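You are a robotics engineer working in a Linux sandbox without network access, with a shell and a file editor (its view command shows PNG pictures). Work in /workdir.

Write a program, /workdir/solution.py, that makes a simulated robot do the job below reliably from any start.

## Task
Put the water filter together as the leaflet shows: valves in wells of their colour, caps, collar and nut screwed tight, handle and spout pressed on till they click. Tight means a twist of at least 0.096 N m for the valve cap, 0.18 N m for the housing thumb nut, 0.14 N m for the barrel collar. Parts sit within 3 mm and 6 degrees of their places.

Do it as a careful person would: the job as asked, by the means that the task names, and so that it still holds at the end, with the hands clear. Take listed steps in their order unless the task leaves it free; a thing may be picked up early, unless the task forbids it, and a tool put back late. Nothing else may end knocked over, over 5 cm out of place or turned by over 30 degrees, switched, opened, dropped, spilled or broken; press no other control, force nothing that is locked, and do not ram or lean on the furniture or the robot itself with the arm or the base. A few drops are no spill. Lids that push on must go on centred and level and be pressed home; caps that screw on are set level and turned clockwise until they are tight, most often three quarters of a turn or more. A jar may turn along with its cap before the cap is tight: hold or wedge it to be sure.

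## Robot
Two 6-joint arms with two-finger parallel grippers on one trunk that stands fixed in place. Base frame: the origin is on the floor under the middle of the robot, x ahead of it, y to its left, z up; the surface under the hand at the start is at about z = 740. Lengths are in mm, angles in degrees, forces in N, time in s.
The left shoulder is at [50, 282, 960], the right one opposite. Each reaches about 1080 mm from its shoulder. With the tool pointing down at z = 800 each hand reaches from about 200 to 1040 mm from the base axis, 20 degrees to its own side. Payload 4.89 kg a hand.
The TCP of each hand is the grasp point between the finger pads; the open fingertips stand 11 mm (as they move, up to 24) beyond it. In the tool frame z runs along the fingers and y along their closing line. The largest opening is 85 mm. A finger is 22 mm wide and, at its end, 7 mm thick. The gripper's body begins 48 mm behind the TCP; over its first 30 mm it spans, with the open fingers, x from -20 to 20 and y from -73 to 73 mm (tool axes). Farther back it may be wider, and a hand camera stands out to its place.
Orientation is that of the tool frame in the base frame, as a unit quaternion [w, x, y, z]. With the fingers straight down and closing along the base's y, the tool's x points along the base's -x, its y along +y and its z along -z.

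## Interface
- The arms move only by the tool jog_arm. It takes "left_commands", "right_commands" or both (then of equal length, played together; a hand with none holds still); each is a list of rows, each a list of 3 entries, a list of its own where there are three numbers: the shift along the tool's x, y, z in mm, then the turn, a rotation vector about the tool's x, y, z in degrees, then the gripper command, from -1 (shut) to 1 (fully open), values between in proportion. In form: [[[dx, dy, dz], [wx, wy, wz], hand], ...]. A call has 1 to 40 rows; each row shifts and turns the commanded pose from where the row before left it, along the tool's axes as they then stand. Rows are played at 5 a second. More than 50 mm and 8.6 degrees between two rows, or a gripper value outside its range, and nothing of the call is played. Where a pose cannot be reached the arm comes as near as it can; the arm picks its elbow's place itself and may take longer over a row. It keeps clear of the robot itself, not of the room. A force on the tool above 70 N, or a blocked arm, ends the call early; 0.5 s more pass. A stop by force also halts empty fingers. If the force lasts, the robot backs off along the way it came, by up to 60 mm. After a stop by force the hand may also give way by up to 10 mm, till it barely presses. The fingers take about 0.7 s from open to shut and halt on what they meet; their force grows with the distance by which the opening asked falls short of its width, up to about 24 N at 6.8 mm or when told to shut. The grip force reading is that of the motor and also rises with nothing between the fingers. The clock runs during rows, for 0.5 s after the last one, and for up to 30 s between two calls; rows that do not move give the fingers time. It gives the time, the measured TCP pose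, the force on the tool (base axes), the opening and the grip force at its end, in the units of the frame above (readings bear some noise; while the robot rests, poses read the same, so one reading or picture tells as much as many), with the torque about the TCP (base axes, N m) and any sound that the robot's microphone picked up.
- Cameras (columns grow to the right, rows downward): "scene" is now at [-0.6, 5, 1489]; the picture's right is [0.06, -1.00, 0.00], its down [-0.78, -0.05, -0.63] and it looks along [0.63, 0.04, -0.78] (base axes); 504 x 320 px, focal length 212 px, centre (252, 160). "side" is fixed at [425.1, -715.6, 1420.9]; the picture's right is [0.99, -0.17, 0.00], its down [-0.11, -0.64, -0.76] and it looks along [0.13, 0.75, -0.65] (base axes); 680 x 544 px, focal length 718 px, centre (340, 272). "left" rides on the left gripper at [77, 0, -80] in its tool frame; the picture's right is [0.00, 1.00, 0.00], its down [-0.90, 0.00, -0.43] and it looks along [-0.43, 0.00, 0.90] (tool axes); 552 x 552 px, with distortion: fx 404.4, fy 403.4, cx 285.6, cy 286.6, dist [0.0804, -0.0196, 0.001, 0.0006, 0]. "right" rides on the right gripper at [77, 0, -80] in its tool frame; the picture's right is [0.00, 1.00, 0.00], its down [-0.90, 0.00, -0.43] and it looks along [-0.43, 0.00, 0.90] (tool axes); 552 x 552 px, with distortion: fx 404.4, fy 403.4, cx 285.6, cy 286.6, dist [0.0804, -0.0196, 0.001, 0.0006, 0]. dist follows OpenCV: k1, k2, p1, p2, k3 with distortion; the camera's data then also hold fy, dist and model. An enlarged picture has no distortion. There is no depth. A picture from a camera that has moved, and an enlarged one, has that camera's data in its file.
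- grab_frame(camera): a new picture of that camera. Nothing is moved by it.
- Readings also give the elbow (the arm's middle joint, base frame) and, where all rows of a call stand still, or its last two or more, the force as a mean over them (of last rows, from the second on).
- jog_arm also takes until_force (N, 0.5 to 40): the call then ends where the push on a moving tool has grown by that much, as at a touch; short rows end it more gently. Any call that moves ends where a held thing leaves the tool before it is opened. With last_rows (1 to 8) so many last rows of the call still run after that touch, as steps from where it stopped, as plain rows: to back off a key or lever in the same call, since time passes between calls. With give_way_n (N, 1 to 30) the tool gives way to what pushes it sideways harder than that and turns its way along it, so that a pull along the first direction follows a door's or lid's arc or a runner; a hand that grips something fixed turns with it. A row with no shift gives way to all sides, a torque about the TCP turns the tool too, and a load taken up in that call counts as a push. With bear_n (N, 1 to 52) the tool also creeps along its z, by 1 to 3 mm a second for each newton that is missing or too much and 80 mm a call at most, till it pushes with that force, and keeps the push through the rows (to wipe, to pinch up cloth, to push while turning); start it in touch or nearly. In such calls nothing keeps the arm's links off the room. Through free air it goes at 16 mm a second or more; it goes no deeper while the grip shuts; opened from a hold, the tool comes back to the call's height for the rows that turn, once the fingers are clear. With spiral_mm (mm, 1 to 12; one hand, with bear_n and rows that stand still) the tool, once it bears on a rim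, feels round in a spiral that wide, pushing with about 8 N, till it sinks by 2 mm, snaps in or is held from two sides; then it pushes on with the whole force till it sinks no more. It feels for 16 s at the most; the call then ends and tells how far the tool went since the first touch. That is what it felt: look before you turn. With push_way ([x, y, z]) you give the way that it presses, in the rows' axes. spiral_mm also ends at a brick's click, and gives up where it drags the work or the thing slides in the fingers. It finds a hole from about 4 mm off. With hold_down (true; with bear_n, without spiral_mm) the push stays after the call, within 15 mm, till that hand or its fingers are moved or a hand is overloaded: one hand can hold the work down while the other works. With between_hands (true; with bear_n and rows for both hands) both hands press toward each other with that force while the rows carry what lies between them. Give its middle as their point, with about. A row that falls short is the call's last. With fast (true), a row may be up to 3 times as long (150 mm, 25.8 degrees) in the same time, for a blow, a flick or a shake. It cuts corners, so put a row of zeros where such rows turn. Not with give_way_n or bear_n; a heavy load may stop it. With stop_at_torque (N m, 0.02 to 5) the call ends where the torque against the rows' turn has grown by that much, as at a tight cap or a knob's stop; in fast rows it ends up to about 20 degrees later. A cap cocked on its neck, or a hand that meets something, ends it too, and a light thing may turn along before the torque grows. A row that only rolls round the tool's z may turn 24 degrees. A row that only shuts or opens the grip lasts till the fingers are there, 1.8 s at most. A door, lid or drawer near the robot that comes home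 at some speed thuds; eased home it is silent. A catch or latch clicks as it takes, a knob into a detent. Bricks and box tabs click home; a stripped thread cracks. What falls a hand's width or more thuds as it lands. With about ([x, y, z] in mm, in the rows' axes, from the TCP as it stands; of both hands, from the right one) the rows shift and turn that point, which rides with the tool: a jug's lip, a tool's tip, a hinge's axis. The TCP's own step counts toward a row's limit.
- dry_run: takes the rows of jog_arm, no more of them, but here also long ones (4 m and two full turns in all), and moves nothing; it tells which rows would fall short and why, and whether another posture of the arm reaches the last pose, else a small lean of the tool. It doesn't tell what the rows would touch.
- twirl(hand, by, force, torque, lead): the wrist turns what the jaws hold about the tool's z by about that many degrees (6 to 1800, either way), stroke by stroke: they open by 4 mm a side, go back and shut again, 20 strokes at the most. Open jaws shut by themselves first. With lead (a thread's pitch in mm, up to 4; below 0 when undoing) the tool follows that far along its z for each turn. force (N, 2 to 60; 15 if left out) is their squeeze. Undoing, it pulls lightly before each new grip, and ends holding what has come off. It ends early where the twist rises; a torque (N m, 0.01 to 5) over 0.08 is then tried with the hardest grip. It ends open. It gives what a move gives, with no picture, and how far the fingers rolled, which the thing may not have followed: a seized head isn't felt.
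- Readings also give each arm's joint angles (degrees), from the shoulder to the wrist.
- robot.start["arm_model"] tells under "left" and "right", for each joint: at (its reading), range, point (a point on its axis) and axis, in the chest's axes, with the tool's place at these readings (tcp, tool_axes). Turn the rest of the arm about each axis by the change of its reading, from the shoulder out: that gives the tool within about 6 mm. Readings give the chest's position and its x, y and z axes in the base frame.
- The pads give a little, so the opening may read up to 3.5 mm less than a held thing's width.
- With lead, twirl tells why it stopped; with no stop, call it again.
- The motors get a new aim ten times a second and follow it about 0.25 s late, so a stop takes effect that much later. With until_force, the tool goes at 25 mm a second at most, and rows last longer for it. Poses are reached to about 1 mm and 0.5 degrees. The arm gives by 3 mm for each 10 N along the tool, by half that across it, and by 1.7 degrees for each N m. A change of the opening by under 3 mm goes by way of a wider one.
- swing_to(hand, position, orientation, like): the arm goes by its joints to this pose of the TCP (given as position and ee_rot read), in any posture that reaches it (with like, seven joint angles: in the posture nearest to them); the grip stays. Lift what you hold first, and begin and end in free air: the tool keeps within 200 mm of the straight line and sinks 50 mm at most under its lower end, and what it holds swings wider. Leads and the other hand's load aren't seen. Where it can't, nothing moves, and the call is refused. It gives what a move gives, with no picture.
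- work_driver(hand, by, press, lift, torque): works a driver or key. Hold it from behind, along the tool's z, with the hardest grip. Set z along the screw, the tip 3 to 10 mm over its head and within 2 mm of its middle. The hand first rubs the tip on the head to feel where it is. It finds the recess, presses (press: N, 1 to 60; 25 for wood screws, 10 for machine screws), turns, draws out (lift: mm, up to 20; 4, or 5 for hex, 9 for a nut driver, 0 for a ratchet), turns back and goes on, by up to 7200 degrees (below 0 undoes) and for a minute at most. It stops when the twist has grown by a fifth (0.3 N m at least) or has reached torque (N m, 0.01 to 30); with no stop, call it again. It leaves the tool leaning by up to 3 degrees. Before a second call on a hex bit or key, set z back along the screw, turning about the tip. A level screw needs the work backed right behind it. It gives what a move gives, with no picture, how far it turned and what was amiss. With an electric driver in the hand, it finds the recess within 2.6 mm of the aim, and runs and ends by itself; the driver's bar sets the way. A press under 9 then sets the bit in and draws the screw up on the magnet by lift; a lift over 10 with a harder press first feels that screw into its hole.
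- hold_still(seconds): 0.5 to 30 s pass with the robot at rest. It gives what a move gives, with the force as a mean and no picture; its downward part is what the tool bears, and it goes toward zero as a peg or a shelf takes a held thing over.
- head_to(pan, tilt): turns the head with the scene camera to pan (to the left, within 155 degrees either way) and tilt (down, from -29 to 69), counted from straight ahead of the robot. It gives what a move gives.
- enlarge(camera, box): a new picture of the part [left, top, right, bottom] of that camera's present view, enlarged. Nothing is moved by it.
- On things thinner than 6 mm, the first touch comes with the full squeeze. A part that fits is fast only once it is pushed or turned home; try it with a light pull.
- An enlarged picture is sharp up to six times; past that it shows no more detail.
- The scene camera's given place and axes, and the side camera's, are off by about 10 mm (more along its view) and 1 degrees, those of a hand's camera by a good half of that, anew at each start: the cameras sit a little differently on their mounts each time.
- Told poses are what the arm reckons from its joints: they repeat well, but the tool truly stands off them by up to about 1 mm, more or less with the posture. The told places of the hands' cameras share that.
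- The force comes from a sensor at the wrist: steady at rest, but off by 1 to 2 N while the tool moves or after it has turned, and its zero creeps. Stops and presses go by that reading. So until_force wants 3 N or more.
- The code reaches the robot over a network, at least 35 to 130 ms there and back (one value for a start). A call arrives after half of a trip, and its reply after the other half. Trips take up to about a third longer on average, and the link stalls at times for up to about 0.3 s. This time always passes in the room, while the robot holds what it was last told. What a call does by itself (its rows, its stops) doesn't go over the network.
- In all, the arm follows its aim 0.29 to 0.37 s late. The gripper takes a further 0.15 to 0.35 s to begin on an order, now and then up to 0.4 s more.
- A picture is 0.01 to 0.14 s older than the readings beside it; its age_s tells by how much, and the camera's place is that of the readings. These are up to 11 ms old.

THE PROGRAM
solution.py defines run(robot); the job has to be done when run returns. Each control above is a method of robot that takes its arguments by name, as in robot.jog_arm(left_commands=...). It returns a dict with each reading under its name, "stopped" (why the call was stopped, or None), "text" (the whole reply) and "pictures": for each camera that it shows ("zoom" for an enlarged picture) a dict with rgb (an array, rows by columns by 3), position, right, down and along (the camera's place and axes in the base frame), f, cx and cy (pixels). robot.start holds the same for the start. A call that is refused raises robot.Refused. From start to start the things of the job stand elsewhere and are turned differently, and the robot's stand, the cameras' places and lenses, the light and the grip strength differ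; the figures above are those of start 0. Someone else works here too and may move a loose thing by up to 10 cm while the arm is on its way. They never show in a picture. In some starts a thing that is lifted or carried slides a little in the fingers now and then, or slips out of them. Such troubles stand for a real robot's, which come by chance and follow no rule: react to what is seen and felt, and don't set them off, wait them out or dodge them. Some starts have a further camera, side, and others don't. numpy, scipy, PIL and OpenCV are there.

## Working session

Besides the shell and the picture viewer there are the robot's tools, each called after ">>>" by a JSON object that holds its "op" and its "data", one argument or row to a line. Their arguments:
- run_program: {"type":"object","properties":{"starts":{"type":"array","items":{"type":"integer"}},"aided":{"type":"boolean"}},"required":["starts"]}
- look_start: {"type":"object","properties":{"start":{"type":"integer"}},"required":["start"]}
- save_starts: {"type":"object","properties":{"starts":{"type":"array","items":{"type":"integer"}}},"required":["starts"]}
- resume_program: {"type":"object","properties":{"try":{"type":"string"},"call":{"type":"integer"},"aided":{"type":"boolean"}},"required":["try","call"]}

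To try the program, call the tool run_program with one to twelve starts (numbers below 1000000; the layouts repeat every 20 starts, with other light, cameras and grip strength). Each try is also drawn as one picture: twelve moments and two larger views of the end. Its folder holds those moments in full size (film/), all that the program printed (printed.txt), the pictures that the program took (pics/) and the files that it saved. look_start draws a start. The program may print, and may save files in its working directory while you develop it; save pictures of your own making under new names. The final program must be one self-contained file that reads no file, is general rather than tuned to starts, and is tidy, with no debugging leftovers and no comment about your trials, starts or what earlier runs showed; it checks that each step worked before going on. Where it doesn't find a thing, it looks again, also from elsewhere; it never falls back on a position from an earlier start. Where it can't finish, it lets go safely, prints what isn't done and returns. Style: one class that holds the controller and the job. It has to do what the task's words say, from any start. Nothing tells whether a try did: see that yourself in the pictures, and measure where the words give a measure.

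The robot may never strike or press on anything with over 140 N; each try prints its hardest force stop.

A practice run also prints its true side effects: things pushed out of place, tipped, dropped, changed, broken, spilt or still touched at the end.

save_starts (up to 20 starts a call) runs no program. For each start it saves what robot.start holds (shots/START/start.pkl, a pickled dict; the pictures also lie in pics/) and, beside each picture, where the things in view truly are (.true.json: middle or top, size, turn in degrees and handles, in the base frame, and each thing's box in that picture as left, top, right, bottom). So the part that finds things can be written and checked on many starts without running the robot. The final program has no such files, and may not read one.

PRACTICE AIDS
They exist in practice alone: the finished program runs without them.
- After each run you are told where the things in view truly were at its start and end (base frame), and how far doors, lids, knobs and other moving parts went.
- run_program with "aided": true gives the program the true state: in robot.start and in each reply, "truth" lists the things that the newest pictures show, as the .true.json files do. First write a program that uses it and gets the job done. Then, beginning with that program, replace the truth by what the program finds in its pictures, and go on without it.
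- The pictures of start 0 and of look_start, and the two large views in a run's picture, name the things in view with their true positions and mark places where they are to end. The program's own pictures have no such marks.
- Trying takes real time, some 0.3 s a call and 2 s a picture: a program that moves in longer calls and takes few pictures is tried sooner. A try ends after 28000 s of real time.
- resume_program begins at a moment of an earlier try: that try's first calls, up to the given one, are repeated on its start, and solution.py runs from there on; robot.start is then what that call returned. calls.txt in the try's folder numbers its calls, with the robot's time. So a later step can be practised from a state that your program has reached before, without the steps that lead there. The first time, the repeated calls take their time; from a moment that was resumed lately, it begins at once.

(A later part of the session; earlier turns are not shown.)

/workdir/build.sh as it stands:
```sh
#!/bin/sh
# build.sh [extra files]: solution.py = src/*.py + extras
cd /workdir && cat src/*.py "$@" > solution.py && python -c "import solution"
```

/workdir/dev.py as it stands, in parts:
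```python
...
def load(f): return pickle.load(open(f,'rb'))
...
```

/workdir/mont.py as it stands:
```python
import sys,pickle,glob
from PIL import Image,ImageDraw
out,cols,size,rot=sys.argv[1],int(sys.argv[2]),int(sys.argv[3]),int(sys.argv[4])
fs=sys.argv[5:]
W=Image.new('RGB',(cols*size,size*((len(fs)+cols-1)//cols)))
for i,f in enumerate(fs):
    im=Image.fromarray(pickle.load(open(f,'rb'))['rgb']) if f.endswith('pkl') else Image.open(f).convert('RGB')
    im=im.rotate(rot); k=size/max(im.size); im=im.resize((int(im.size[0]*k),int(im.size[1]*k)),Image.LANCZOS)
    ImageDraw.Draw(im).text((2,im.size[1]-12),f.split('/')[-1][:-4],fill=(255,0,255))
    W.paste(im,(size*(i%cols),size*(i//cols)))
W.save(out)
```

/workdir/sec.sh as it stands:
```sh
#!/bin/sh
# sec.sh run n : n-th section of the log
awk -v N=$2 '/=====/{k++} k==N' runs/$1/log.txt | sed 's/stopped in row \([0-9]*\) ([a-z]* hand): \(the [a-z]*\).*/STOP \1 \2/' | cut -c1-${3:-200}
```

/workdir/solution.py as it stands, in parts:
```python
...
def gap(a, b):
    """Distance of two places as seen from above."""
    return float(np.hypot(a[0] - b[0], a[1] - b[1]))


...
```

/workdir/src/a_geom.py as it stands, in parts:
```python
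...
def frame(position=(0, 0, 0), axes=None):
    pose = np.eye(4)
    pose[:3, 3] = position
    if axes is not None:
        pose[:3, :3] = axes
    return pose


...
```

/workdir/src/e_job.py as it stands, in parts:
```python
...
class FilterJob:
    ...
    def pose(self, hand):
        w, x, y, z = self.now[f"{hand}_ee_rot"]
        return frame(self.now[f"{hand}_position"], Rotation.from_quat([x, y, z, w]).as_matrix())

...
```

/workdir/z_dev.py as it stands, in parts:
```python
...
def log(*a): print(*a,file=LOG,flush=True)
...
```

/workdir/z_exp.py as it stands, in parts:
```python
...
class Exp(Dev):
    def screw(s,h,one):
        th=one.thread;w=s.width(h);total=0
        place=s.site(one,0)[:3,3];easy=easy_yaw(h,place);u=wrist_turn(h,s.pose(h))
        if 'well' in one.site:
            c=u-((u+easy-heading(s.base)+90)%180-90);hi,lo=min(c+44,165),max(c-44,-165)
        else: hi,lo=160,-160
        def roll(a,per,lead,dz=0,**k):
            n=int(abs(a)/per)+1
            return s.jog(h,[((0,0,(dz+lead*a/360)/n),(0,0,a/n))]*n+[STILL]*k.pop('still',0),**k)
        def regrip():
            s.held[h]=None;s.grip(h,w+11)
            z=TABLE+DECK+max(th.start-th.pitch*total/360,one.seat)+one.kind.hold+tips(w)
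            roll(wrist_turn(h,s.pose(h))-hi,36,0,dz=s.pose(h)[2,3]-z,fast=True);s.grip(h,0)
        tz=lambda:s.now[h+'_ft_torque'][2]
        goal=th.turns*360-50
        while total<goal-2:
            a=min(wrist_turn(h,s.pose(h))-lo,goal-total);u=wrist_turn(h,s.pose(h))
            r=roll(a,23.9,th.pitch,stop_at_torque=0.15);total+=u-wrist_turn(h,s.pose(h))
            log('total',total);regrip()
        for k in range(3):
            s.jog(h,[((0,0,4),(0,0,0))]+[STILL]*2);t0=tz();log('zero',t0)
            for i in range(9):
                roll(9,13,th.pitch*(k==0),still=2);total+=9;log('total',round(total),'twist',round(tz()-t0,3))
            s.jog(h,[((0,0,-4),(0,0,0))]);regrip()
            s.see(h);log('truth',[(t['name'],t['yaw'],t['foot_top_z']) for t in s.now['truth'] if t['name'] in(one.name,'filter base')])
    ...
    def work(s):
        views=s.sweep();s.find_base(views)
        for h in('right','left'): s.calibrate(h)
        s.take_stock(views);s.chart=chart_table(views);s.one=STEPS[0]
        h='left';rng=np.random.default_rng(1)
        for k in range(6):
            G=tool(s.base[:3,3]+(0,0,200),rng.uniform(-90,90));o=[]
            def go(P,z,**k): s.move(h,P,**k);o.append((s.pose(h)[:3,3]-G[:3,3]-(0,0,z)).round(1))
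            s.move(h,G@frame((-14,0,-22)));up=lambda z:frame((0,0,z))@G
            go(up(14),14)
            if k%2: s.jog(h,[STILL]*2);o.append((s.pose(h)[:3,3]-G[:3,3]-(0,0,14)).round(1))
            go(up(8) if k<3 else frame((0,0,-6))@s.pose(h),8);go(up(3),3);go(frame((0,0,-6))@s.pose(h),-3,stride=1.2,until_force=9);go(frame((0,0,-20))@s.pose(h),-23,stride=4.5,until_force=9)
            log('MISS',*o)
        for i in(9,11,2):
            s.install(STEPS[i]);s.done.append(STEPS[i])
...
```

>>> {"op": "run_program", "data": {
  "starts": [0,1,3,4],
  "aided": true
}}

```text
start 0: the program ran to its end; ended at 178 s after 94 calls; force stops 0; side effects: none; picture: runs/009_start0/film.png
truly, at the start (base frame, mm): filter base middle [616.0, -50.0, 801.0], turned -89.0 degrees; red valve middle [523.0, 103.0, 751.0], turned -133.0 degrees; blue valve middle [749.0, -7.0, 751.0], turned -108.0 degrees; seal middle [507.0, -141.0, 760.0], turned -123.0 degrees; seal middle [469.0, -200.0, 760.0], turned -123.0 degrees; carbon core middle [743.0, -52.0, 775.0], turned 64.0 degrees; ceramic element middle [713.0, -148.0, 775.0], turned -143.0 degrees; filter housing middle [466.0, -294.0, 782.0], turned -79.0 degrees; piston middle [701.0, 170.0, 806.0], turned -65.0 degrees; valve cap middle [457.0, 319.0, 753.0], turned -60.0 degrees; valve cap middle [518.0, 15.0, 753.0], turned 80.0 degrees; housing thumb nut middle [602.0, -247.0, 747.0], turned -63.0 degrees; barrel collar middle [569.0, 232.0, 748.0], turned -54.0 degrees; pump handle middle [426.0, 93.0, 756.0], turned -54.0 degrees; spout middle [636.0, -321.0, 771.0], turned -77.0 degrees; piston stand middle [701.0, 170.0, 752.0], turned -65.0 degrees
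truly, at the end (base frame, mm): filter base middle [616.0, -50.0, 801.0], turned -89.0 degrees; red valve middle [523.0, 103.0, 751.0], turned -133.0 degrees; blue valve middle [749.0, -7.0, 751.0], turned -108.0 degrees; seal middle [507.0, -141.0, 760.0], turned -123.0 degrees; seal middle [469.0, -200.0, 760.0], turned -123.0 degrees; carbon core middle [743.0, -52.0, 775.0], turned 64.0 degrees; ceramic element middle [713.0, -148.0, 775.0], turned -143.0 degrees; filter housing middle [466.0, -294.0, 782.0], turned -79.0 degrees; piston middle [701.0, 170.0, 806.0], turned -65.0 degrees; valve cap middle [457.0, 319.0, 753.0], turned -60.0 degrees; valve cap middle [518.0, 15.0, 753.0], turned 80.0 degrees; housing thumb nut middle [617.0, -121.0, 864.0], turned 93.0 degrees; barrel collar middle [569.0, 232.0, 748.0], turned -54.0 degrees; pump handle middle [426.0, 93.0, 756.0], turned -54.0 degrees; spout middle [636.0, -321.0, 771.0], turned -77.0 degrees; seal rest middle [488.0, -170.0, 753.0], turned -123.0 degrees
ose(h))-hi,36,0,dz=s.pose(h)[2,3]-z,fast=True);s.grip(h,0)
    ~~~~^^^^^^^^^^^^^^^^^^^^^^^^^^^^^^^^^^^^^^^^^^^^^^^^^^^^^^^^^^^^^^^
  File "solution.py", line 1030, in roll
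    return s.jog(h,[((0,0,(dz+lead*a/360)/n),(0,0,a/n))]*n+[STILL]*k.pop('still',0),**k)
           ~~~~~^^^^^^^^^^^^^^^^^^^^^^^^^^^^^^^^^^^^^^^^^^^^^^^^^^^^^^^^^^^^^^^^^^^^^^^^
  File "solution.py", line 621, in jog
    reply = self.call("jog_arm", **{f"{hand}_commands": rows[first:first + 40]}, **options)
  File "solution.py", line 991, in call
    r=super().call(name,**k);s.c+=1
  File "solution.py", line 605, in call
    reply = getattr(self.robot, name)(**arguments)
           ~~~~~~~~~~~~^^
Refused: row 1 steps farther than a row can; nothing moved

done 0 178.1

start 1: the program ran to its end; ended at 173 s after 94 calls; force stops 0; side effects: none; picture: runs/009_start1/film.png
truly, at the start (base frame, mm): filter base middle [514.0, -76.0, 801.0], turned 81.0 degrees; red valve middle [646.0, 231.0, 751.0], turned 40.0 degrees; blue valve middle [424.0, -47.0, 751.0], turned -117.0 degrees; seal middle [368.0, -149.0, 760.0], turned -74.0 degrees; seal middle [388.0, -217.0, 760.0], turned -74.0 degrees; carbon core middle [322.0, -295.0, 775.0], turned 98.0 degrees; ceramic element middle [433.0, -298.0, 775.0], turned -92.0 degrees; filter housing middle [611.0, -312.0, 782.0], turned 149.0 degrees; piston middle [577.0, 242.0, 806.0], turned -107.0 degrees; valve cap middle [390.0, 233.0, 753.0], turned 167.0 degrees; valve cap middle [383.0, 299.0, 753.0], turned 67.0 degrees; housing thumb nut middle [376.0, -318.0, 747.0], turned 4.0 degrees; barrel collar middle [536.0, 379.0, 748.0], turned 119.0 degrees; pump handle middle [377.0, 108.0, 756.0], turned 38.0 degrees; spout middle [523.0, 160.0, 771.0], turned 31.0 degrees; piston stand middle [577.0, 242.0, 752.0], turned -107.0 degrees
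truly, at the end (base frame, mm): filter base middle [514.0, -76.0, 801.0], turned 81.0 degrees; red valve middle [646.0, 231.0, 751.0], turned 40.0 degrees; blue valve middle [424.0, -47.0, 751.0], turned -117.0 degrees; seal middle [368.0, -149.0, 760.0], turned -74.0 degrees; seal middle [388.0, -217.0, 760.0], turned -74.0 degrees; carbon core middle [322.0, -295.0, 775.0], turned 98.0 degrees; ceramic element middle [433.0, -298.0, 775.0], turned -92.0 degrees; filter housing middle [611.0, -312.0, 782.0], turned 149.0 degrees; piston middle [577.0, 242.0, 806.0], turned -107.0 degrees; valve cap middle [390.0, 233.0, 753.0], turned 167.0 degrees; valve cap middle [383.0, 299.0, 753.0], turned 67.0 degrees; housing thumb nut middle [525.0, -6.0, 864.0], turned -127.0 degrees; barrel collar middle [536.0, 379.0, 748.0], turned 119.0 degrees; pump handle middle [377.0, 108.0, 756.0], turned 38.0 degrees; spout middle [523.0, 160.0, 771.0], turned 31.0 degrees; spout block middle [375.0, 0.0, 751.0], turned -90.0 degrees
ose(h))-hi,36,0,dz=s.pose(h)[2,3]-z,fast=True);s.grip(h,0)
    ~~~~^^^^^^^^^^^^^^^^^^^^^^^^^^^^^^^^^^^^^^^^^^^^^^^^^^^^^^^^^^^^^^^
  File "solution.py", line 1030, in roll
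    return s.jog(h,[((0,0,(dz+lead*a/360)/n),(0,0,a/n))]*n+[STILL]*k.pop('still',0),**k)
           ~~~~~^^^^^^^^^^^^^^^^^^^^^^^^^^^^^^^^^^^^^^^^^^^^^^^^^^^^^^^^^^^^^^^^^^^^^^^^
  File "solution.py", line 621, in jog
    reply = self.call("jog_arm", **{f"{hand}_commands": rows[first:first + 40]}, **options)
  File "solution.py", line 991, in call
    r=super().call(name,**k);s.c+=1
  File "solution.py", line 605, in call
    reply = getattr(self.robot, name)(**arguments)
           ~~~~~~~~~~~~^^
Refused: row 1 steps farther than a row can; nothing moved

done 0 172.7

start 3: the program ran to its end; ended at 178 s after 94 calls; force stops 0; side effects: none; picture: runs/009_start3/film.png
truly, at the start (base frame, mm): filter base middle [646.0, -6.0, 801.0], turned 76.0 degrees; red valve middle [825.0, -47.0, 751.0], turned 91.0 degrees; blue valve middle [650.0, 179.0, 751.0], turned 78.0 degrees; seal middle [522.0, -89.0, 760.0], turned -90.0 degrees; seal middle [522.0, -159.0, 760.0], turned -90.0 degrees; carbon core middle [476.0, -234.0, 775.0], turned 107.0 degrees; ceramic element middle [615.0, -347.0, 775.0], turned -77.0 degrees; filter housing middle [797.0, -291.0, 782.0], turned 26.0 degrees; piston middle [783.0, 205.0, 806.0], turned -78.0 degrees; valve cap middle [680.0, 327.0, 753.0], turned 75.0 degrees; valve cap middle [875.0, 338.0, 753.0], turned 156.0 degrees; housing thumb nut middle [764.0, -125.0, 747.0], turned 26.0 degrees; barrel collar middle [503.0, 80.0, 748.0], turned 78.0 degrees; pump handle middle [499.0, 316.0, 756.0], turned -34.0 degrees; spout middle [512.0, 201.0, 771.0], turned 170.0 degrees; seal rest middle [522.0, -124.0, 753.0], turned -90.0 degrees
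truly, at the end (base frame, mm): filter base middle [646.0, -6.0, 801.0], turned 76.0 degrees; red valve middle [825.0, -47.0, 751.0], turned 91.0 degrees; blue valve middle [650.0, 179.0, 751.0], turned 78.0 degrees; seal middle [522.0, -89.0, 760.0], turned -90.0 degrees; seal middle [522.0, -159.0, 760.0], turned -90.0 degrees; carbon core middle [476.0, -234.0, 775.0], turned 107.0 degrees; ceramic element middle [615.0, -347.0, 775.0], turned -77.0 degrees; filter housing middle [797.0, -291.0, 782.0], turned 26.0 degrees; piston middle [783.0, 205.0, 806.0], turned -78.0 degrees; valve cap middle [680.0, 327.0, 753.0], turned 75.0 degrees; valve cap middle [875.0, 338.0, 753.0], turned 156.0 degrees; housing thumb nut middle [663.0, 63.0, 864.0], turned -103.0 degrees; barrel collar middle [503.0, 80.0, 748.0], turned 78.0 degrees; pump handle middle [499.0, 316.0, 756.0], turned -34.0 degrees; spout middle [512.0, 201.0, 771.0], turned 170.0 degrees; spout block middle [525.0, 0.0, 751.0], turned -90.0 degrees
ose(h))-hi,36,0,dz=s.pose(h)[2,3]-z,fast=True);s.grip(h,0)
    ~~~~^^^^^^^^^^^^^^^^^^^^^^^^^^^^^^^^^^^^^^^^^^^^^^^^^^^^^^^^^^^^^^^
  File "solution.py", line 1030, in roll
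    return s.jog(h,[((0,0,(dz+lead*a/360)/n),(0,0,a/n))]*n+[STILL]*k.pop('still',0),**k)
           ~~~~~^^^^^^^^^^^^^^^^^^^^^^^^^^^^^^^^^^^^^^^^^^^^^^^^^^^^^^^^^^^^^^^^^^^^^^^^
  File "solution.py", line 621, in jog
    reply = self.call("jog_arm", **{f"{hand}_commands": rows[first:first + 40]}, **options)
  File "solution.py", line 991, in call
    r=super().call(name,**k);s.c+=1
  File "solution.py", line 605, in call
    reply = getattr(self.robot, name)(**arguments)
           ~~~~~~~~~~~~^^
Refused: row 1 steps farther than a row can; nothing moved

done 0 177.7

start 4: the program ran to its end; ended at 163 s after 93 calls; force stops 0; side effects: none; picture: runs/009_start4/film.png
truly, at the start (base frame, mm): filter base middle [590.0, 94.0, 801.0], turned -83.0 degrees; red valve middle [325.0, 111.0, 751.0], turned 133.0 degrees; blue valve middle [431.0, 73.0, 751.0], turned 38.0 degrees; seal middle [384.0, -37.0, 760.0], turned -94.0 degrees; seal middle [379.0, -107.0, 760.0], turned -94.0 degrees; carbon core middle [560.0, -123.0, 775.0], turned -114.0 degrees; ceramic element middle [632.0, -154.0, 775.0], turned -144.0 degrees; filter housing middle [460.0, -140.0, 782.0], turned -90.0 degrees; piston middle [606.0, 348.0, 806.0], turned -126.0 degrees; valve cap middle [385.0, 259.0, 753.0], turned -139.0 degrees; valve cap middle [324.0, 172.0, 753.0], turned 40.0 degrees; housing thumb nut middle [497.0, 93.0, 747.0], turned 70.0 degrees; barrel collar middle [402.0, 418.0, 748.0], turned 92.0 degrees; pump handle middle [504.0, 475.0, 756.0], turned 30.0 degrees; spout middle [387.0, -234.0, 771.0], turned 49.0 degrees; piston stand middle [606.0, 348.0, 752.0], turned -126.0 degrees
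truly, at the end (base frame, mm): filter base middle [590.0, 94.0, 801.0], turned -83.0 degrees; red valve middle [325.0, 111.0, 751.0], turned 133.0 degrees; blue valve middle [431.0, 73.0, 751.0], turned 38.0 degrees; seal middle [384.0, -37.0, 760.0], turned -94.0 degrees; seal middle [379.0, -107.0, 760.0], turned -94.0 degrees; carbon core middle [560.0, -123.0, 775.0], turned -114.0 degrees; ceramic element middle [632.0, -154.0, 775.0], turned -144.0 degrees; filter housing middle [460.0, -140.0, 782.0], turned -90.0 degrees; piston middle [606.0, 348.0, 806.0], turned -126.0 degrees; valve cap middle [385.0, 259.0, 753.0], turned -139.0 degrees; valve cap middle [324.0, 172.0, 753.0], turned 40.0 degrees; housing thumb nut middle [599.0, 24.0, 864.0], turned -137.0 degrees; barrel collar middle [402.0, 418.0, 748.0], turned 92.0 degrees; pump handle middle [504.0, 475.0, 756.0], turned 30.0 degrees; spout middle [387.0, -234.0, 771.0], turned 49.0 degrees; leaflet middle [823.0, 62.0, 873.0], turned -102.0 degrees
ose(h))-hi,36,0,dz=s.pose(h)[2,3]-z,fast=True);s.grip(h,0)
    ~~~~^^^^^^^^^^^^^^^^^^^^^^^^^^^^^^^^^^^^^^^^^^^^^^^^^^^^^^^^^^^^^^^
  File "solution.py", line 1030, in roll
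    return s.jog(h,[((0,0,(dz+lead*a/360)/n),(0,0,a/n))]*n+[STILL]*k.pop('still',0),**k)
           ~~~~~^^^^^^^^^^^^^^^^^^^^^^^^^^^^^^^^^^^^^^^^^^^^^^^^^^^^^^^^^^^^^^^^^^^^^^^^
  File "solution.py", line 621, in jog
    reply = self.call("jog_arm", **{f"{hand}_commands": rows[first:first + 40]}, **options)
  File "solution.py", line 991, in call
    r=super().call(name,**k);s.c+=1
  File "solution.py", line 605, in call
    reply = getattr(self.robot, name)(**arguments)
           ~~~~~~~~~~~~^^
Refused: row 1 steps farther than a row can; nothing moved

done 0 162.7
```

```bash
cd /workdir; for s in 0 1 3 4; do grep MISS runs/009_start$s/log.txt; grep 'grip<pick' runs/009_start$s/log.txt | head -1 | sed 's/.* w //'; (cat runs/009_start$s/log.txt; echo =====) | awk '/=====/{if(l)print n, l; n=$0; l=""} /^truth/{l=l" "$0"\n"} /^total/{ if(NF==2) l=l" "int($2); else l=l" "$2":"$4}' ; done; grep -h heard runs/009_start*/log.txt | cut -c1-220
```

```text
MISS [0.3 0.5 0.2] [-0.3  0.4  0.7] [-0.1 -0.4 -0.5] [ 0.  -0.3 -0.3] [ 0.1 -0.5 -0.6]
MISS [ 0.6  0.6 -0.7] [ 0.6  0.6 -0.6] [-0.1 -0.3  0.2] [-0.2 -0.3 -0.1] [-0.3 -0.5 -0.4] [ 0.  -0.2 -0.1]
MISS [-0.6  0.6 -0.4] [-0.1 -0.2  0.3] [ 0.1 -0.3 -0.4] [-0.1 -0.1  0.4] [ 0.1 -0.3  0.1]
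MISS [ 0.2 -0.4 -0.3] [ 0.1 -0.3 -0.3] [ 0.2 -0.1 -0.6] [ 0.2 -0.1 -0. ] [ 0.2 -0.2  0.5] [-0.7 -0.2  0.4]
MISS [ 0.   0.6 -0.2] [ 0.4  0.5 -0.2] [-0.2 -0.7 -0.4] [ 0.  -0.6 -0.2] [-0.1 -0.6 -0.3]
MISS [ 0.2  0.  -0.8] [ 0.2  0.  -0.9] [ 0.3  0.1 -0.4] [ 0.1 -0.4 -0. ] [ 0.4 -0.3 -0.1] [ 0.4 -0.2 -0. ]
30.0 23.0 j6 -56.0 
===== housing thumb nut rod  94
MISS [-0.3 -0.2  0.9] [ 0.6  0.  -0.5] [-0.4  0.1  0.2] [-0.3  0.1 -0.2] [-0.1  0.  -0.2]
MISS [-0.4 -0.2  0.3] [-0.4 -0.2  0.4] [0.8 0.  0. ] [-0.6 -0.1 -0.4] [-0.5  0.2 -0.7] [-0.1 -0.3 -0.5]
MISS [ 0.3 -0.4 -0.1] [-0.2  0.5  0.2] [-0.  -0.6  0.1] [-0.  -0.6 -0.3] [ 0.1 -0.9 -0.1]
MISS [ 0.5  0.2 -0.5] [ 0.5  0.2 -0.4] [ 0.6 -0.2 -0.9] [0.4 0.  0.5] [-0.  -0.1  0.5] [ 0.2 -0.1  0.2]
MISS [ 0.6  0.3 -0.4] [0.9 0.4 0. ] [-0.2 -0.7 -0.5] [-0.2 -0.5 -0.5] [-0.1 -0.4 -0.2]
MISS [ 0.5 -0.6  0.1] [ 0.5 -0.7  0.1] [ 0.6 -0.7 -0.1] [-0.6  0.6  0.4] [-0.4  0.7  0.2] [-0.3  0.3  0.2]
29.9 21.2 j6 -5.7 
===== housing thumb nut rod  172
MISS [-0.1  0.2  0.2] [0.  0.3 0.3] [-0.3 -0.4 -0.6] [-0.1 -0.3 -0.1] [ 0.  -0.4 -0.5]
MISS [-0.5 -0.2 -0.6] [-0.4 -0.1 -0.5] [-0.3 -0.1  0.3] [-0.1  0.2  0.5] [-0.4  0.1  0.7] [-0.2 -0.   0.2]
MISS [-0.3 -0.1  0.4] [-0.4 -0.  -0.8] [ 0.3 -0.2 -0. ] [ 0.6 -0.1  0.1] [ 0.8 -0.1  0.8]
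MISS [-0.2 -0.2 -0.3] [-0.2 -0.1 -0.2] [-0.1  0.1 -0.3] [-0.3  0.3  0.2] [-0.3  0.3  0.4] [-0.1  0.1  0.2]
MISS [ 0.4  0.3 -0.1] [0.3 0.1 0.2] [ 0.   0.4 -0.1] [-0.2  0.6 -0.5] [ 0.1  0.3 -0. ]
MISS [ 0.1  0.4 -0. ] [ 0.1  0.4 -0.1] [0.2 0.3 0.2] [-0.2 -0.6 -0.7] [-0.2 -0.4 -0.3] [-0.1 -0.4 -0.4]
29.5 40.8 j6 -7.6 
===== housing thumb nut rod  145
MISS [-0.6 -0.3  0.4] [ 0.5  0.5 -0.5] [-0.5 -0.1  0.4] [-0.6 -0.3  0.1] [-0.6 -0.1 -0.4]
MISS [ 0.6 -0.2  0.5] [ 0.6 -0.1  0.7] [-0.4 -0.4 -0.6] [ 0.7 -0.3  0.3] [ 0.9 -0.3  0.4] [-0.  -0.1 -0.5]
MISS [-0.2 -0.3  0.2] [ 0.5  0.1 -0.4] [-0.4 -0.2  0.3] [-0.6 -0.2  0.2] [-0.4 -0.5 -0.1]
MISS [ 0.2  0.  -0.6] [ 0.1  0.1 -0.5] [ 0.3  0.1 -0.2] [0.5 0.3 0.2] [-0.6 -0.3  0.2] [-0.   0.2 -0. ]
MISS [ 0.4 -0.2 -0. ] [ 0.3 -0.6  0.3] [-0.   0.5 -0.1] [-0.3  0.7 -0. ] [-0.   0.6  0.2]
MISS [-0.1  0.  -0.1] [-0.   0.  -0.2] [0.1 0.1 0.3] [-0.1 -0.2 -0.6] [ 0.4 -0.1 -0.5] [ 0.1 -0.1 -0.2]
29.7 44.0 j6 42.6 
===== housing thumb nut rod  141
```

```bash
cd /workdir && python - <<'E'
s=open('z_exp.py').read()
s=s.replace("-hi,36,0,dz=s.pose(h)[2,3]-z,fast=True)","-hi,23.9,0,dz=s.pose(h)[2,3]-z)")
i=s.index("            go(up(14),14)");j=s.index("            log('MISS'")
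s=s[:i]+"""            for z in(3,3,3,3): go(up(z),z)
            for z in (1,-1,-3): go(frame((0,0,-2))@s.pose(h),z,stride=1.2,until_force=9)
"""+s[j:]
s=s.replace("for k in range(6)","for k in range(3)")
open('z_exp.py','w').write(s)
s=open('z_dev.py').read()
s=s.replace("[-900:]","[-350:]")
open('z_dev.py','w').write(s)
E
./build.sh z_dev.py z_exp.py
```

```text
(no output)
```

>>> {"op": "run_program", "data": {
  "starts": [0,1,4],
  "aided": true
}}

```text
start 0: the program ran to its end; ended at 130 s after 68 calls; force stops 0; side effects: none; picture: runs/010_start0/film.png
truly, at the start (base frame, mm): filter base middle [616.0, -50.0, 801.0], turned -89.0 degrees; red valve middle [523.0, 103.0, 751.0], turned -133.0 degrees; blue valve middle [749.0, -7.0, 751.0], turned -108.0 degrees; seal middle [507.0, -141.0, 760.0], turned -123.0 degrees; seal middle [469.0, -200.0, 760.0], turned -123.0 degrees; carbon core middle [743.0, -52.0, 775.0], turned 64.0 degrees; ceramic element middle [713.0, -148.0, 775.0], turned -143.0 degrees; filter housing middle [466.0, -294.0, 782.0], turned -79.0 degrees; piston middle [701.0, 170.0, 806.0], turned -65.0 degrees; valve cap middle [457.0, 319.0, 753.0], turned -60.0 degrees; valve cap middle [518.0, 15.0, 753.0], turned 80.0 degrees; housing thumb nut middle [602.0, -247.0, 747.0], turned -63.0 degrees; barrel collar middle [569.0, 232.0, 748.0], turned -54.0 degrees; pump handle middle [426.0, 93.0, 756.0], turned -54.0 degrees; spout middle [636.0, -321.0, 771.0], turned -77.0 degrees; piston stand middle [701.0, 170.0, 752.0], turned -65.0 degrees
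truly, at the end (base frame, mm): filter base middle [616.0, -50.0, 801.0], turned -89.0 degrees; red valve middle [523.0, 103.0, 751.0], turned -133.0 degrees; blue valve middle [749.0, -7.0, 751.0], turned -108.0 degrees; seal middle [507.0, -141.0, 760.0], turned -123.0 degrees; seal middle [469.0, -200.0, 760.0], turned -123.0 degrees; carbon core middle [743.0, -52.0, 775.0], turned 64.0 degrees; ceramic element middle [713.0, -148.0, 775.0], turned -143.0 degrees; filter housing middle [466.0, -294.0, 782.0], turned -79.0 degrees; piston middle [701.0, 170.0, 806.0], turned -65.0 degrees; valve cap middle [457.0, 319.0, 753.0], turned -60.0 degrees; valve cap middle [518.0, 15.0, 753.0], turned 80.0 degrees; housing thumb nut middle [541.0, -280.0, 748.0], turned -86.0 degrees; barrel collar middle [569.0, 232.0, 748.0], turned -54.0 degrees; pump handle middle [426.0, 93.0, 756.0], turned -54.0 degrees; spout middle [636.0, -321.0, 771.0], turned -77.0 degrees; seal rest middle [488.0, -170.0, 753.0], turned -123.0 degrees
~^^^^^^^^^^^^
  File "solution.py", line 938, in install
    hand = self.fetch(one)
  File "solution.py", line 848, in fetch
    self.pick(hand, thing)
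    ~~~~~~~~~^^^^^^^^^^^^^
  File "solution.py", line 830, in pick
    raise Mishap(f"the {thing.name} is no longer where it was")
<run_path>.Mishap: the housing thumb nut is no longer where it was

done 0 129.9

start 1: the program ran to its end; ended at 523 s after 325 calls; force stops 0; side effects: none; picture: runs/010_start1/film.png
truly, at the start (base frame, mm): filter base middle [514.0, -76.0, 801.0], turned 81.0 degrees; red valve middle [646.0, 231.0, 751.0], turned 40.0 degrees; blue valve middle [424.0, -47.0, 751.0], turned -117.0 degrees; seal middle [368.0, -149.0, 760.0], turned -74.0 degrees; seal middle [388.0, -217.0, 760.0], turned -74.0 degrees; carbon core middle [322.0, -295.0, 775.0], turned 98.0 degrees; ceramic element middle [433.0, -298.0, 775.0], turned -92.0 degrees; filter housing middle [611.0, -312.0, 782.0], turned 149.0 degrees; piston middle [577.0, 242.0, 806.0], turned -107.0 degrees; valve cap middle [390.0, 233.0, 753.0], turned 167.0 degrees; valve cap middle [383.0, 299.0, 753.0], turned 67.0 degrees; housing thumb nut middle [376.0, -318.0, 747.0], turned 4.0 degrees; barrel collar middle [536.0, 379.0, 748.0], turned 119.0 degrees; pump handle middle [377.0, 108.0, 756.0], turned 38.0 degrees; spout middle [523.0, 160.0, 771.0], turned 31.0 degrees; piston stand middle [577.0, 242.0, 752.0], turned -107.0 degrees
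truly, at the end (base frame, mm): filter base middle [513.0, -76.0, 801.0], turned 81.0 degrees; red valve middle [646.0, 231.0, 751.0], turned 40.0 degrees; blue valve middle [424.0, -47.0, 751.0], turned -117.0 degrees; seal middle [368.0, -149.0, 760.0], turned -74.0 degrees; seal middle [388.0, -217.0, 760.0], turned -74.0 degrees; carbon core middle [322.0, -295.0, 775.0], turned 98.0 degrees; ceramic element middle [433.0, -298.0, 775.0], turned -92.0 degrees; filter housing middle [611.0, -312.0, 782.0], turned 149.0 degrees; piston middle [577.0, 242.0, 806.0], turned -107.0 degrees; valve cap middle [390.0, 233.0, 753.0], turned 167.0 degrees; valve cap middle [515.0, -69.0, 781.0], turned 117.0 degrees; housing thumb nut middle [525.0, -6.0, 857.0], turned 45.0 degrees; barrel collar middle [505.0, -129.0, 840.0], turned -25.0 degrees; pump handle middle [377.0, 108.0, 756.0], turned 38.0 degrees; spout middle [523.0, 160.0, 771.0], turned 31.0 degrees; spout block middle [375.0, 0.0, 751.0], turned -90.0 degrees
done 3 522.6

start 4: the program ran to its end; ended at 403 s after 239 calls; force stops 1, the hardest at 70 N; side effects: pump cap1 is still touched; pump nut is still touched; picture: runs/010_start4/film.png
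truly, at the start (base frame, mm): filter base middle [590.0, 94.0, 801.0], turned -83.0 degrees; red valve middle [325.0, 111.0, 751.0], turned 133.0 degrees; blue valve middle [431.0, 73.0, 751.0], turned 38.0 degrees; seal middle [384.0, -37.0, 760.0], turned -94.0 degrees; seal middle [379.0, -107.0, 760.0], turned -94.0 degrees; carbon core middle [560.0, -123.0, 775.0], turned -114.0 degrees; ceramic element middle [632.0, -154.0, 775.0], turned -144.0 degrees; filter housing middle [460.0, -140.0, 782.0], turned -90.0 degrees; piston middle [606.0, 348.0, 806.0], turned -126.0 degrees; valve cap middle [385.0, 259.0, 753.0], turned -139.0 degrees; valve cap middle [324.0, 172.0, 753.0], turned 40.0 degrees; housing thumb nut middle [497.0, 93.0, 747.0], turned 70.0 degrees; barrel collar middle [402.0, 418.0, 748.0], turned 92.0 degrees; pump handle middle [504.0, 475.0, 756.0], turned 30.0 degrees; spout middle [387.0, -234.0, 771.0], turned 49.0 degrees; piston stand middle [606.0, 348.0, 752.0], turned -126.0 degrees
truly, at the end (base frame, mm): filter base middle [576.0, 140.0, 801.0], turned -95.0 degrees; red valve middle [325.0, 111.0, 751.0], turned 133.0 degrees; blue valve middle [431.0, 73.0, 751.0], turned 38.0 degrees; seal middle [384.0, -37.0, 760.0], turned -94.0 degrees; seal middle [379.0, -107.0, 760.0], turned -94.0 degrees; carbon core middle [560.0, -123.0, 775.0], turned -114.0 degrees; ceramic element middle [632.0, -154.0, 775.0], turned -144.0 degrees; filter housing middle [460.0, -140.0, 782.0], turned -90.0 degrees; piston middle [606.0, 348.0, 806.0], turned -126.0 degrees; valve cap middle [579.0, 97.0, 868.0], turned -55.0 degrees; valve cap middle [324.0, 172.0, 753.0], turned 40.0 degrees; housing thumb nut middle [571.0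, 69.0, 857.0], turned 6.0 degrees; barrel collar middle [581.0, 192.0, 840.0], turned -5.0 degrees; pump handle middle [504.0, 475.0, 756.0], turned 30.0 degrees; spout middle [387.0, -234.0, 771.0], turned 49.0 degrees; leaflet middle [823.0, 62.0, 873.0], turned -102.0 degrees
ignored the barrel collar was not seen in its seat
^^^^^
  File "solution.py", line 638, in move
    raise Mishap(f"the {hand} hand did not get to its place ({reply['stopped']})")
<run_path>.Mishap: the left hand did not get to its place (stopped in row 10 (left hand): the force on the tool passed its limit at 70 N (the readings are from after the stop); the commanded pose is now the measured one)

done 2 402.9
```

```bash
cd /workdir; for s in 0 1 4; do grep MISS runs/010_start$s/log.txt; grep 'grip<pick' runs/010_start$s/log.txt | head -1 | sed 's/.* w //'; (cat runs/010_start$s/log.txt; echo =====) | awk '/=====/{if(l)print n, l; n=$0; l=""} /^truth/{l=l" "$0"\n"} /^total/{ if(NF==2) l=l" "int($2); else l=l" "$2":"$4}' ; done; grep -h heard runs/010_start*/log.txt | cut -c1-220
```

```text
MISS [ 0.6  0.1 -0.3] [-0.1  0.   0.2] [-0.1 -0.1  0.3] [-0.3  0.1 -0.3] [-0.1  0.1 -0.3] [ 0.   0.2 -0.3] [-0.2  0.1 -0.3]
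MISS [ 0.4  0.1 -0. ] [-0.5  0.4  0.2] [ 0.  -0.3 -0.5] [ 0.3 -0.4  0.6] [ 0.5 -0.4  0.5] [ 0.2 -0.4  0.7] [ 0.3 -0.2  0.6]
MISS [ 0.6 -0.3  0.7] [-0.5 -0.4 -0.3] [ 0.5  0.7 -0.1] [-0.4 -0.5 -0.3] [-0.3 -0.5  0.2] [-0.3 -0.5  0.3] [-0.6 -0.5  0.2]
MISS [-0.3 -0.2 -0.1] [ 0.8 -0.  -0. ] [-0.5 -0.  -0. ] [-0.5 -0.1 -0. ] [ 0.8 -0.  -0. ] [ 0.6 -0.2  0.3] [ 0.7  0.1 -0. ]
MISS [ 0.3  0.2 -0.2] [0.3 0.1 0.6] [-0.1 -1.  -0.9] [-0.2  0.1  0.7] [-0.4  0.2  0.5] [-0.1  0.4  0.3] [-0.1  0.4  0.2]
MISS [ 0.1  0.2 -0.5] [-0.1  0.1  0.5] [-0.1  0.1  0.5] [ 0.4 -1.  -0.3] [ 0.1 -0.7 -0.2] [ 0.4 -0.7 -0.3] [ 0.3 -0.8 -0.4]
29.9 20.9 j6 -5.9 
===== housing thumb nut rod  172 492 813 1133 1454 1774 2094 2110 2119:0.01 2128:0.0 2137:0.03 2146:0.11 2155:0.01 2164:0.13 2173:0.2 2182:0.26 2191:0.17 truth [('filter base', 81.0, [740.0, 863.0]), ('housing thumb nut', 46.0, [850.0, 865.0])]
 2200:0.2 2209:0.22 2218:0.13 2227:0.15 2236:0.25 2245:0.22 2254:0.02 2263:0.35 2272:0.16 truth [('filter base', 81.0, [740.0, 863.0]), ('housing thumb nut', 46.0, [850.0, 865.0])]
 2281:0.19 2290:0.23 2299:0.14 2308:0.05 2317:0.27 2326:0.19 2335:0.03 2344:0.31 2353:0.15 truth [('filter base', 81.0, [740.0, 863.0]), ('housing thumb nut', 45.0, [850.0, 865.0])]

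===== barrel collar barrel  241 560 880 1030 1040:0.05 1049:0.05 1058:0.05 1067:0.05 1076:0.05 1085:0.05 1094:0.05 1103:0.06 1112:0.05 truth [('filter base', 81.0, [740.0, 863.0]), ('barrel collar', 70.0, [832.0, 849.0])]
 1121:0.02 1130:0.01 1139:0.01 1148:0.01 1157:0.01 1166:0.0 1175:0.02 1184:0.07 1193:0.13 truth [('filter base', 81.0, [740.0, 863.0]), ('barrel collar', -11.0, [831.0, 848.0])]
 1202:0.26 1211:0.27 1220:0.48 1229:0.26 1238:0.53 1247:0.47 1256:0.15 1265:0.52 1274:0.36 truth [('filter base', 81.0, [740.0, 863.0]), ('barrel collar', -25.0, [831.0, 848.0])]

===== valve cap blue well  83 172 260 349 438 527 615 670 679:0.0 688:-0.01 697:0.0 706:-0.02 715:0.0 724:0.0 733:-0.01 742:0.0 751:-0.02 truth [('filter base', 81.0, [740.0, 863.0]), ('valve cap', 167.0, [740.0, 767.0]), ('valve cap', -84.0, [768.0, 795.0])]
 760:0.0 769:0.01 778:0.01 787:0.03 796:0.02 805:0.04 814:0.05 823:0.04 832:0.04 truth [('filter base', 81.0, [740.0, 863.0]), ('valve cap', 167.0, [740.0, 767.0]), ('valve cap', -164.0, [768.0, 795.0])]
 841:-0.01 850:0.0 859:0.0 868:-0.01 877:0.0 886:0.02 895:-0.02 904:0.03 913:0.03 truth [('filter base', 81.0, [740.0, 863.0]), ('valve cap', 167.0, [740.0, 767.0]), ('valve cap', 117.0, [767.0, 794.0])]

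MISS [-0.5  1.   0.4] [-0.4 -0.2  0.4] [ 0.8  0.1 -0.4] [-0.7 -0.   0.4] [-0.6 -0.4  0.2] [-0.5 -0.2 -0. ] [-0.6 -0.2  0.1]
MISS [-0.1  0.3  0.2] [ 0.4 -0.7  0.2] [-0.9  0.2  0.3] [0.  0.1 0.4] [0.  0.4 0.2] [ 0.2  0.1 -0.2] [ 0.3  0.1 -0.1]
MISS [-0.8 -0.  -0.4] [ 0.5  0.4 -0.4] [ 0.2 -0.1  0.7] [-0.2 -0.5 -0.3] [ 0.  -0.4 -0.2] [-0.2 -0.4 -0.1] [ 0.  -0.5 -0.1]
30.1 44.4 j6 32.5 
===== housing thumb nut rod  142 462 782 1103 1424 1745 2065 2110 2119:0.02 2128:0.02 2137:0.03 2146:0.1 2155:0.2 2164:0.2 2173:0.23 2182:0.17 2191:0.55 truth [('filter base', -84.0, [740.0, 863.0]), ('housing thumb nut', 16.0, [850.0, 865.0])]
 2200:0.1 2209:0.45 2218:0.4 2227:0.18 2236:0.33 2245:0.44 2254:0.27 2263:0.12 2272:0.57 truth [('filter base', -84.0, [740.0, 863.0]), ('housing thumb nut', 16.0, [850.0, 865.0])]
 2281:0.07 2290:0.48 2299:0.41 2308:0.2 2317:0.3 2326:0.44 2335:0.25 2344:0.16 2353:0.53 truth [('filter base', -85.0, [740.0, 863.0]), ('housing thumb nut', 15.0, [850.0, 865.0])]

===== barrel collar barrel  130 451 771 1030 1039:0.02 1048:0.03 1057:0.02 1066:0.03 1075:0.13 1084:0.23 1093:0.25 1102:0.82 1111:0.58 truth [('filter base', -85.0, [740.0, 863.0]), ('barrel collar', 4.0, [831.0, 848.0])]
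 1120:0.57 1129:0.67 1138:0.76 1147:0.46 1156:1.08 1165:0.72 1174:0.38 1183:0.97 1192:0.67 truth [('filter base', -88.0, [740.0, 863.0]), ('barrel collar', 7.0, [831.0, 848.0])]
 1201:0.7 1210:0.46 1219:0.95 1228:0.8 1237:0.62 1246:0.16 1255:0.33 1264:0.04 1273:-0.04 truth [('filter base', -95.0, [740.0, 863.0]), ('barrel collar', -5.0, [831.0, 848.0])]
```

```bash
cd /workdir && ./sec.sh 010_start4 2 | grep -v ^total | tail -n 15;  ./sec.sh 010_start4 3 | tail -n 12; cat > q.py <<'E'
from dev import *
from solution import *
for d in ('010_start1','010_start4'):
  for f in sorted(glob.glob(f'runs/{d}/*_offer.pkl')):
    p=load(f);print(f,[(t['name'],t['yaw'],t['centre']) for t in p['truth'] if t['name']==p['held']['name'] and gap(t['centre'],p['tool'][:3,3])<40])
E
python q.py; ./sec.sh 010_start1 2 | sed -n '12,20p'; python mont.py v/m.png 5 360 0 $(ls runs/010_start4/*.pkl | tail -5)
```

```text
#221 375.9 l roll<screw 3 [-57.19  -0.52 114.4 ]  F [-7.6, -8.8, 8.7] T [-0.04, -0.13, 0.4] w 45.5 38.3 j6 98.1 
#222 377.8 l roll<screw 3 [-57.13  -1.94 114.3 ]  F [-12.7, -9.4, 12.2] T [0.15, -0.03, 0.11] w 42.0 41.6 j6 88.4 
#223 379.6 l roll<screw 3 [-58.75  -1.07 111.5 ]  F [-8.3, -6.1, 3.4] T [0.13, -0.44, 0.03] w 0.0 26.8 j6 79.2 
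#224 381.0 l screw 1 [-59.     0.46 114.7 ]  F [-3.0, -0.8, 1.4] T [0.04, -0.37, -0.02] w 0.0 35.4 j6 79.3 STOP 1 the held
#225 382.6 l grip<regrip<screw 1 [-58.99   0.56 114.8 ]  F [-2.6, -0.5, 1.8] T [0.1, -0.38, -0.01] w 59.1 0.1 j6 79.3 
#226 384.1 l roll<regrip<screw 4 [-57.84   1.96 115.9 ]  F [3.7, -2.5, 0.9] T [-0.01, -0.07, -0.16] w 59.5 0.1 j6 159.9 
#227 385.8 l grip<regrip<screw 1 [-59.48   0.61 115.2 ]  F [0.0, -0.1, 0.0] T [0.01, 0.0, 0.02] w 0.0 35.1 j6 159.7 
  pic 30 screw
truth [('filter base', -95.0, [740.0, 863.0]), ('barrel collar', -5.0, [831.0, 848.0])]
#229 387.2 l grip<let_go 1 [585.9 144.5 855.2]  F [0.1, -0.1, 0.0] T [0.01, 0.0, 0.01] w 14.0 0.1 j6 159.7 
#230 389.1 l move<let_go 6 [585.4 144.4 964.4]  F [0.0, -0.1, -0.3] T [0.01, 0.01, -0.01] w 14.0 0.1 j6 159.7 
  pic 31 inspect
  fit inspect [ 0.1   0.23  0.    0.   -0.    0.89] m 0.11 sh 0.94
  fit inspect [-0.   -0.    0.89 -0.   -0.    0.  ] m 0.13 sh 1.00
IGNORED the barrel collar was not seen in its seat
===== valve cap blue well
#232 391.5 l move<travel<pick 8 [384.7 257.7 955.4]  F [-3.2, -0.7, 2.3] T [0.16, -0.46, 0.0] w 85.0 0.0 j6 55.0 
  pic 32 pick
#234 393.6 l move<pick<fetch 6 [383.3 259.1 815.4]  F [-2.9, -0.6, 2.9] T [0.12, -0.42, 0.01] w 47.2 0.0 j6 54.9 
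  pic 33 pick
  fit pick [ 0.5  -0.44 -0.   -0.    0.    0.  ] m 0.74 sh 1.00
#236 396.6 l move<pick<fetch 11 [385.2 258.1 774.3]  F [0.0, -0.3, 0.1] T [0.03, 0.01, -0.01] w 47.2 0.1 j6 54.7 
#237 398.6 l grip<pick<fetch 1 [385.2 258.2 774.3]  F [0.0, 0.0, -0.1] T [0.01, 0.0, 0.0] w 30.1 43.8 j6 54.7 
#238 400.3 l move<pick<fetch 5 [385.6 258.  798.8] L[-192.3 -187.5   -1.1] F [-0.3, 0.1, -0.3] T [-0.01, -0.03, -0.03] w 30.1 43.7 j6 54.7 
#239 402.9 l move<travel<offer 11 [-12.19  -9.83 149.  ] L[-12.6 -10.5  89.1] F [3.4, 0.6, -1.5] T [-0.09, 0.42, 0.02] w 30.1 43.5 j6 153.3 stops so far: 1, the hardest at 70 N | STOP 10 the force
MISHAP the left hand did not get to its place (STOP 10 the force
runs/010_start1/020_offer.pkl [('housing thumb nut', 45.0, [535.0, 2.0, 894.0])]
runs/010_start1/027_offer.pkl [('barrel collar', 100.0, [519.0, -114.0, 911.0])]
runs/010_start1/034_offer.pkl [('valve cap', -51.0, [523.0, -80.0, 823.0])]
runs/010_start4/020_offer.pkl [('housing thumb nut', 17.0, [608.0, 16.0, 892.0])]
runs/010_start4/027_offer.pkl [('barrel collar', 18.0, [599.0, 132.0, 910.0])]
  pic 27 offer
  fit measure_hold [ 0.41  0.27 -0.28  0.   -0.   -0.  ] m 0.68 sh 0.80
  fit offer [-0.41  0.57  0.    0.   -0.   -0.  ] m 0.80 sh 0.86
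#167 291.3 l move<offer 3 [-60.22   0.5  173.4 ] L[  0.5   0.2 122.6] F [0.3, 0.7, -0.7] T [-0.1, 0.03, -0.01] w 48.8 20.2 j6 81.4 
#168 292.6 l move<offer 3 [-61.35  -0.07 166.  ] L[ -0.6  -0.3 115.2] F [-0.3, 0.7, -0.6] T [-0.11, -0.05, 0.03] w 48.8 20.7 j6 81.4 
#169 297.8 l sink<insert 23 [-61.52  -0.3  124.9 ] L[-0.8 -0.5 74.1] F [-1.1, 0.3, 2.0] T [0.21, -0.02, 0.01] w 48.8 20.5 j6 81.5 
#170 300.7 l roll<screw 11 [-61.12  -0.24 121.2 ] L[-1.1  0.5 70.4] F [-3.3, 9.8, -6.9] T [-1.48, -0.65, 0.04] w 48.8 21.1 j6 -160.1 
total 241.4858053758918
#171 302.0 l grip<regrip<screw 1 [-61.12  -0.24 121.3 ]  F [-3.0, 9.4, -7.0] T [-1.43, -0.67, 0.0] w 60.1 0.1 j6 -160.1 
```

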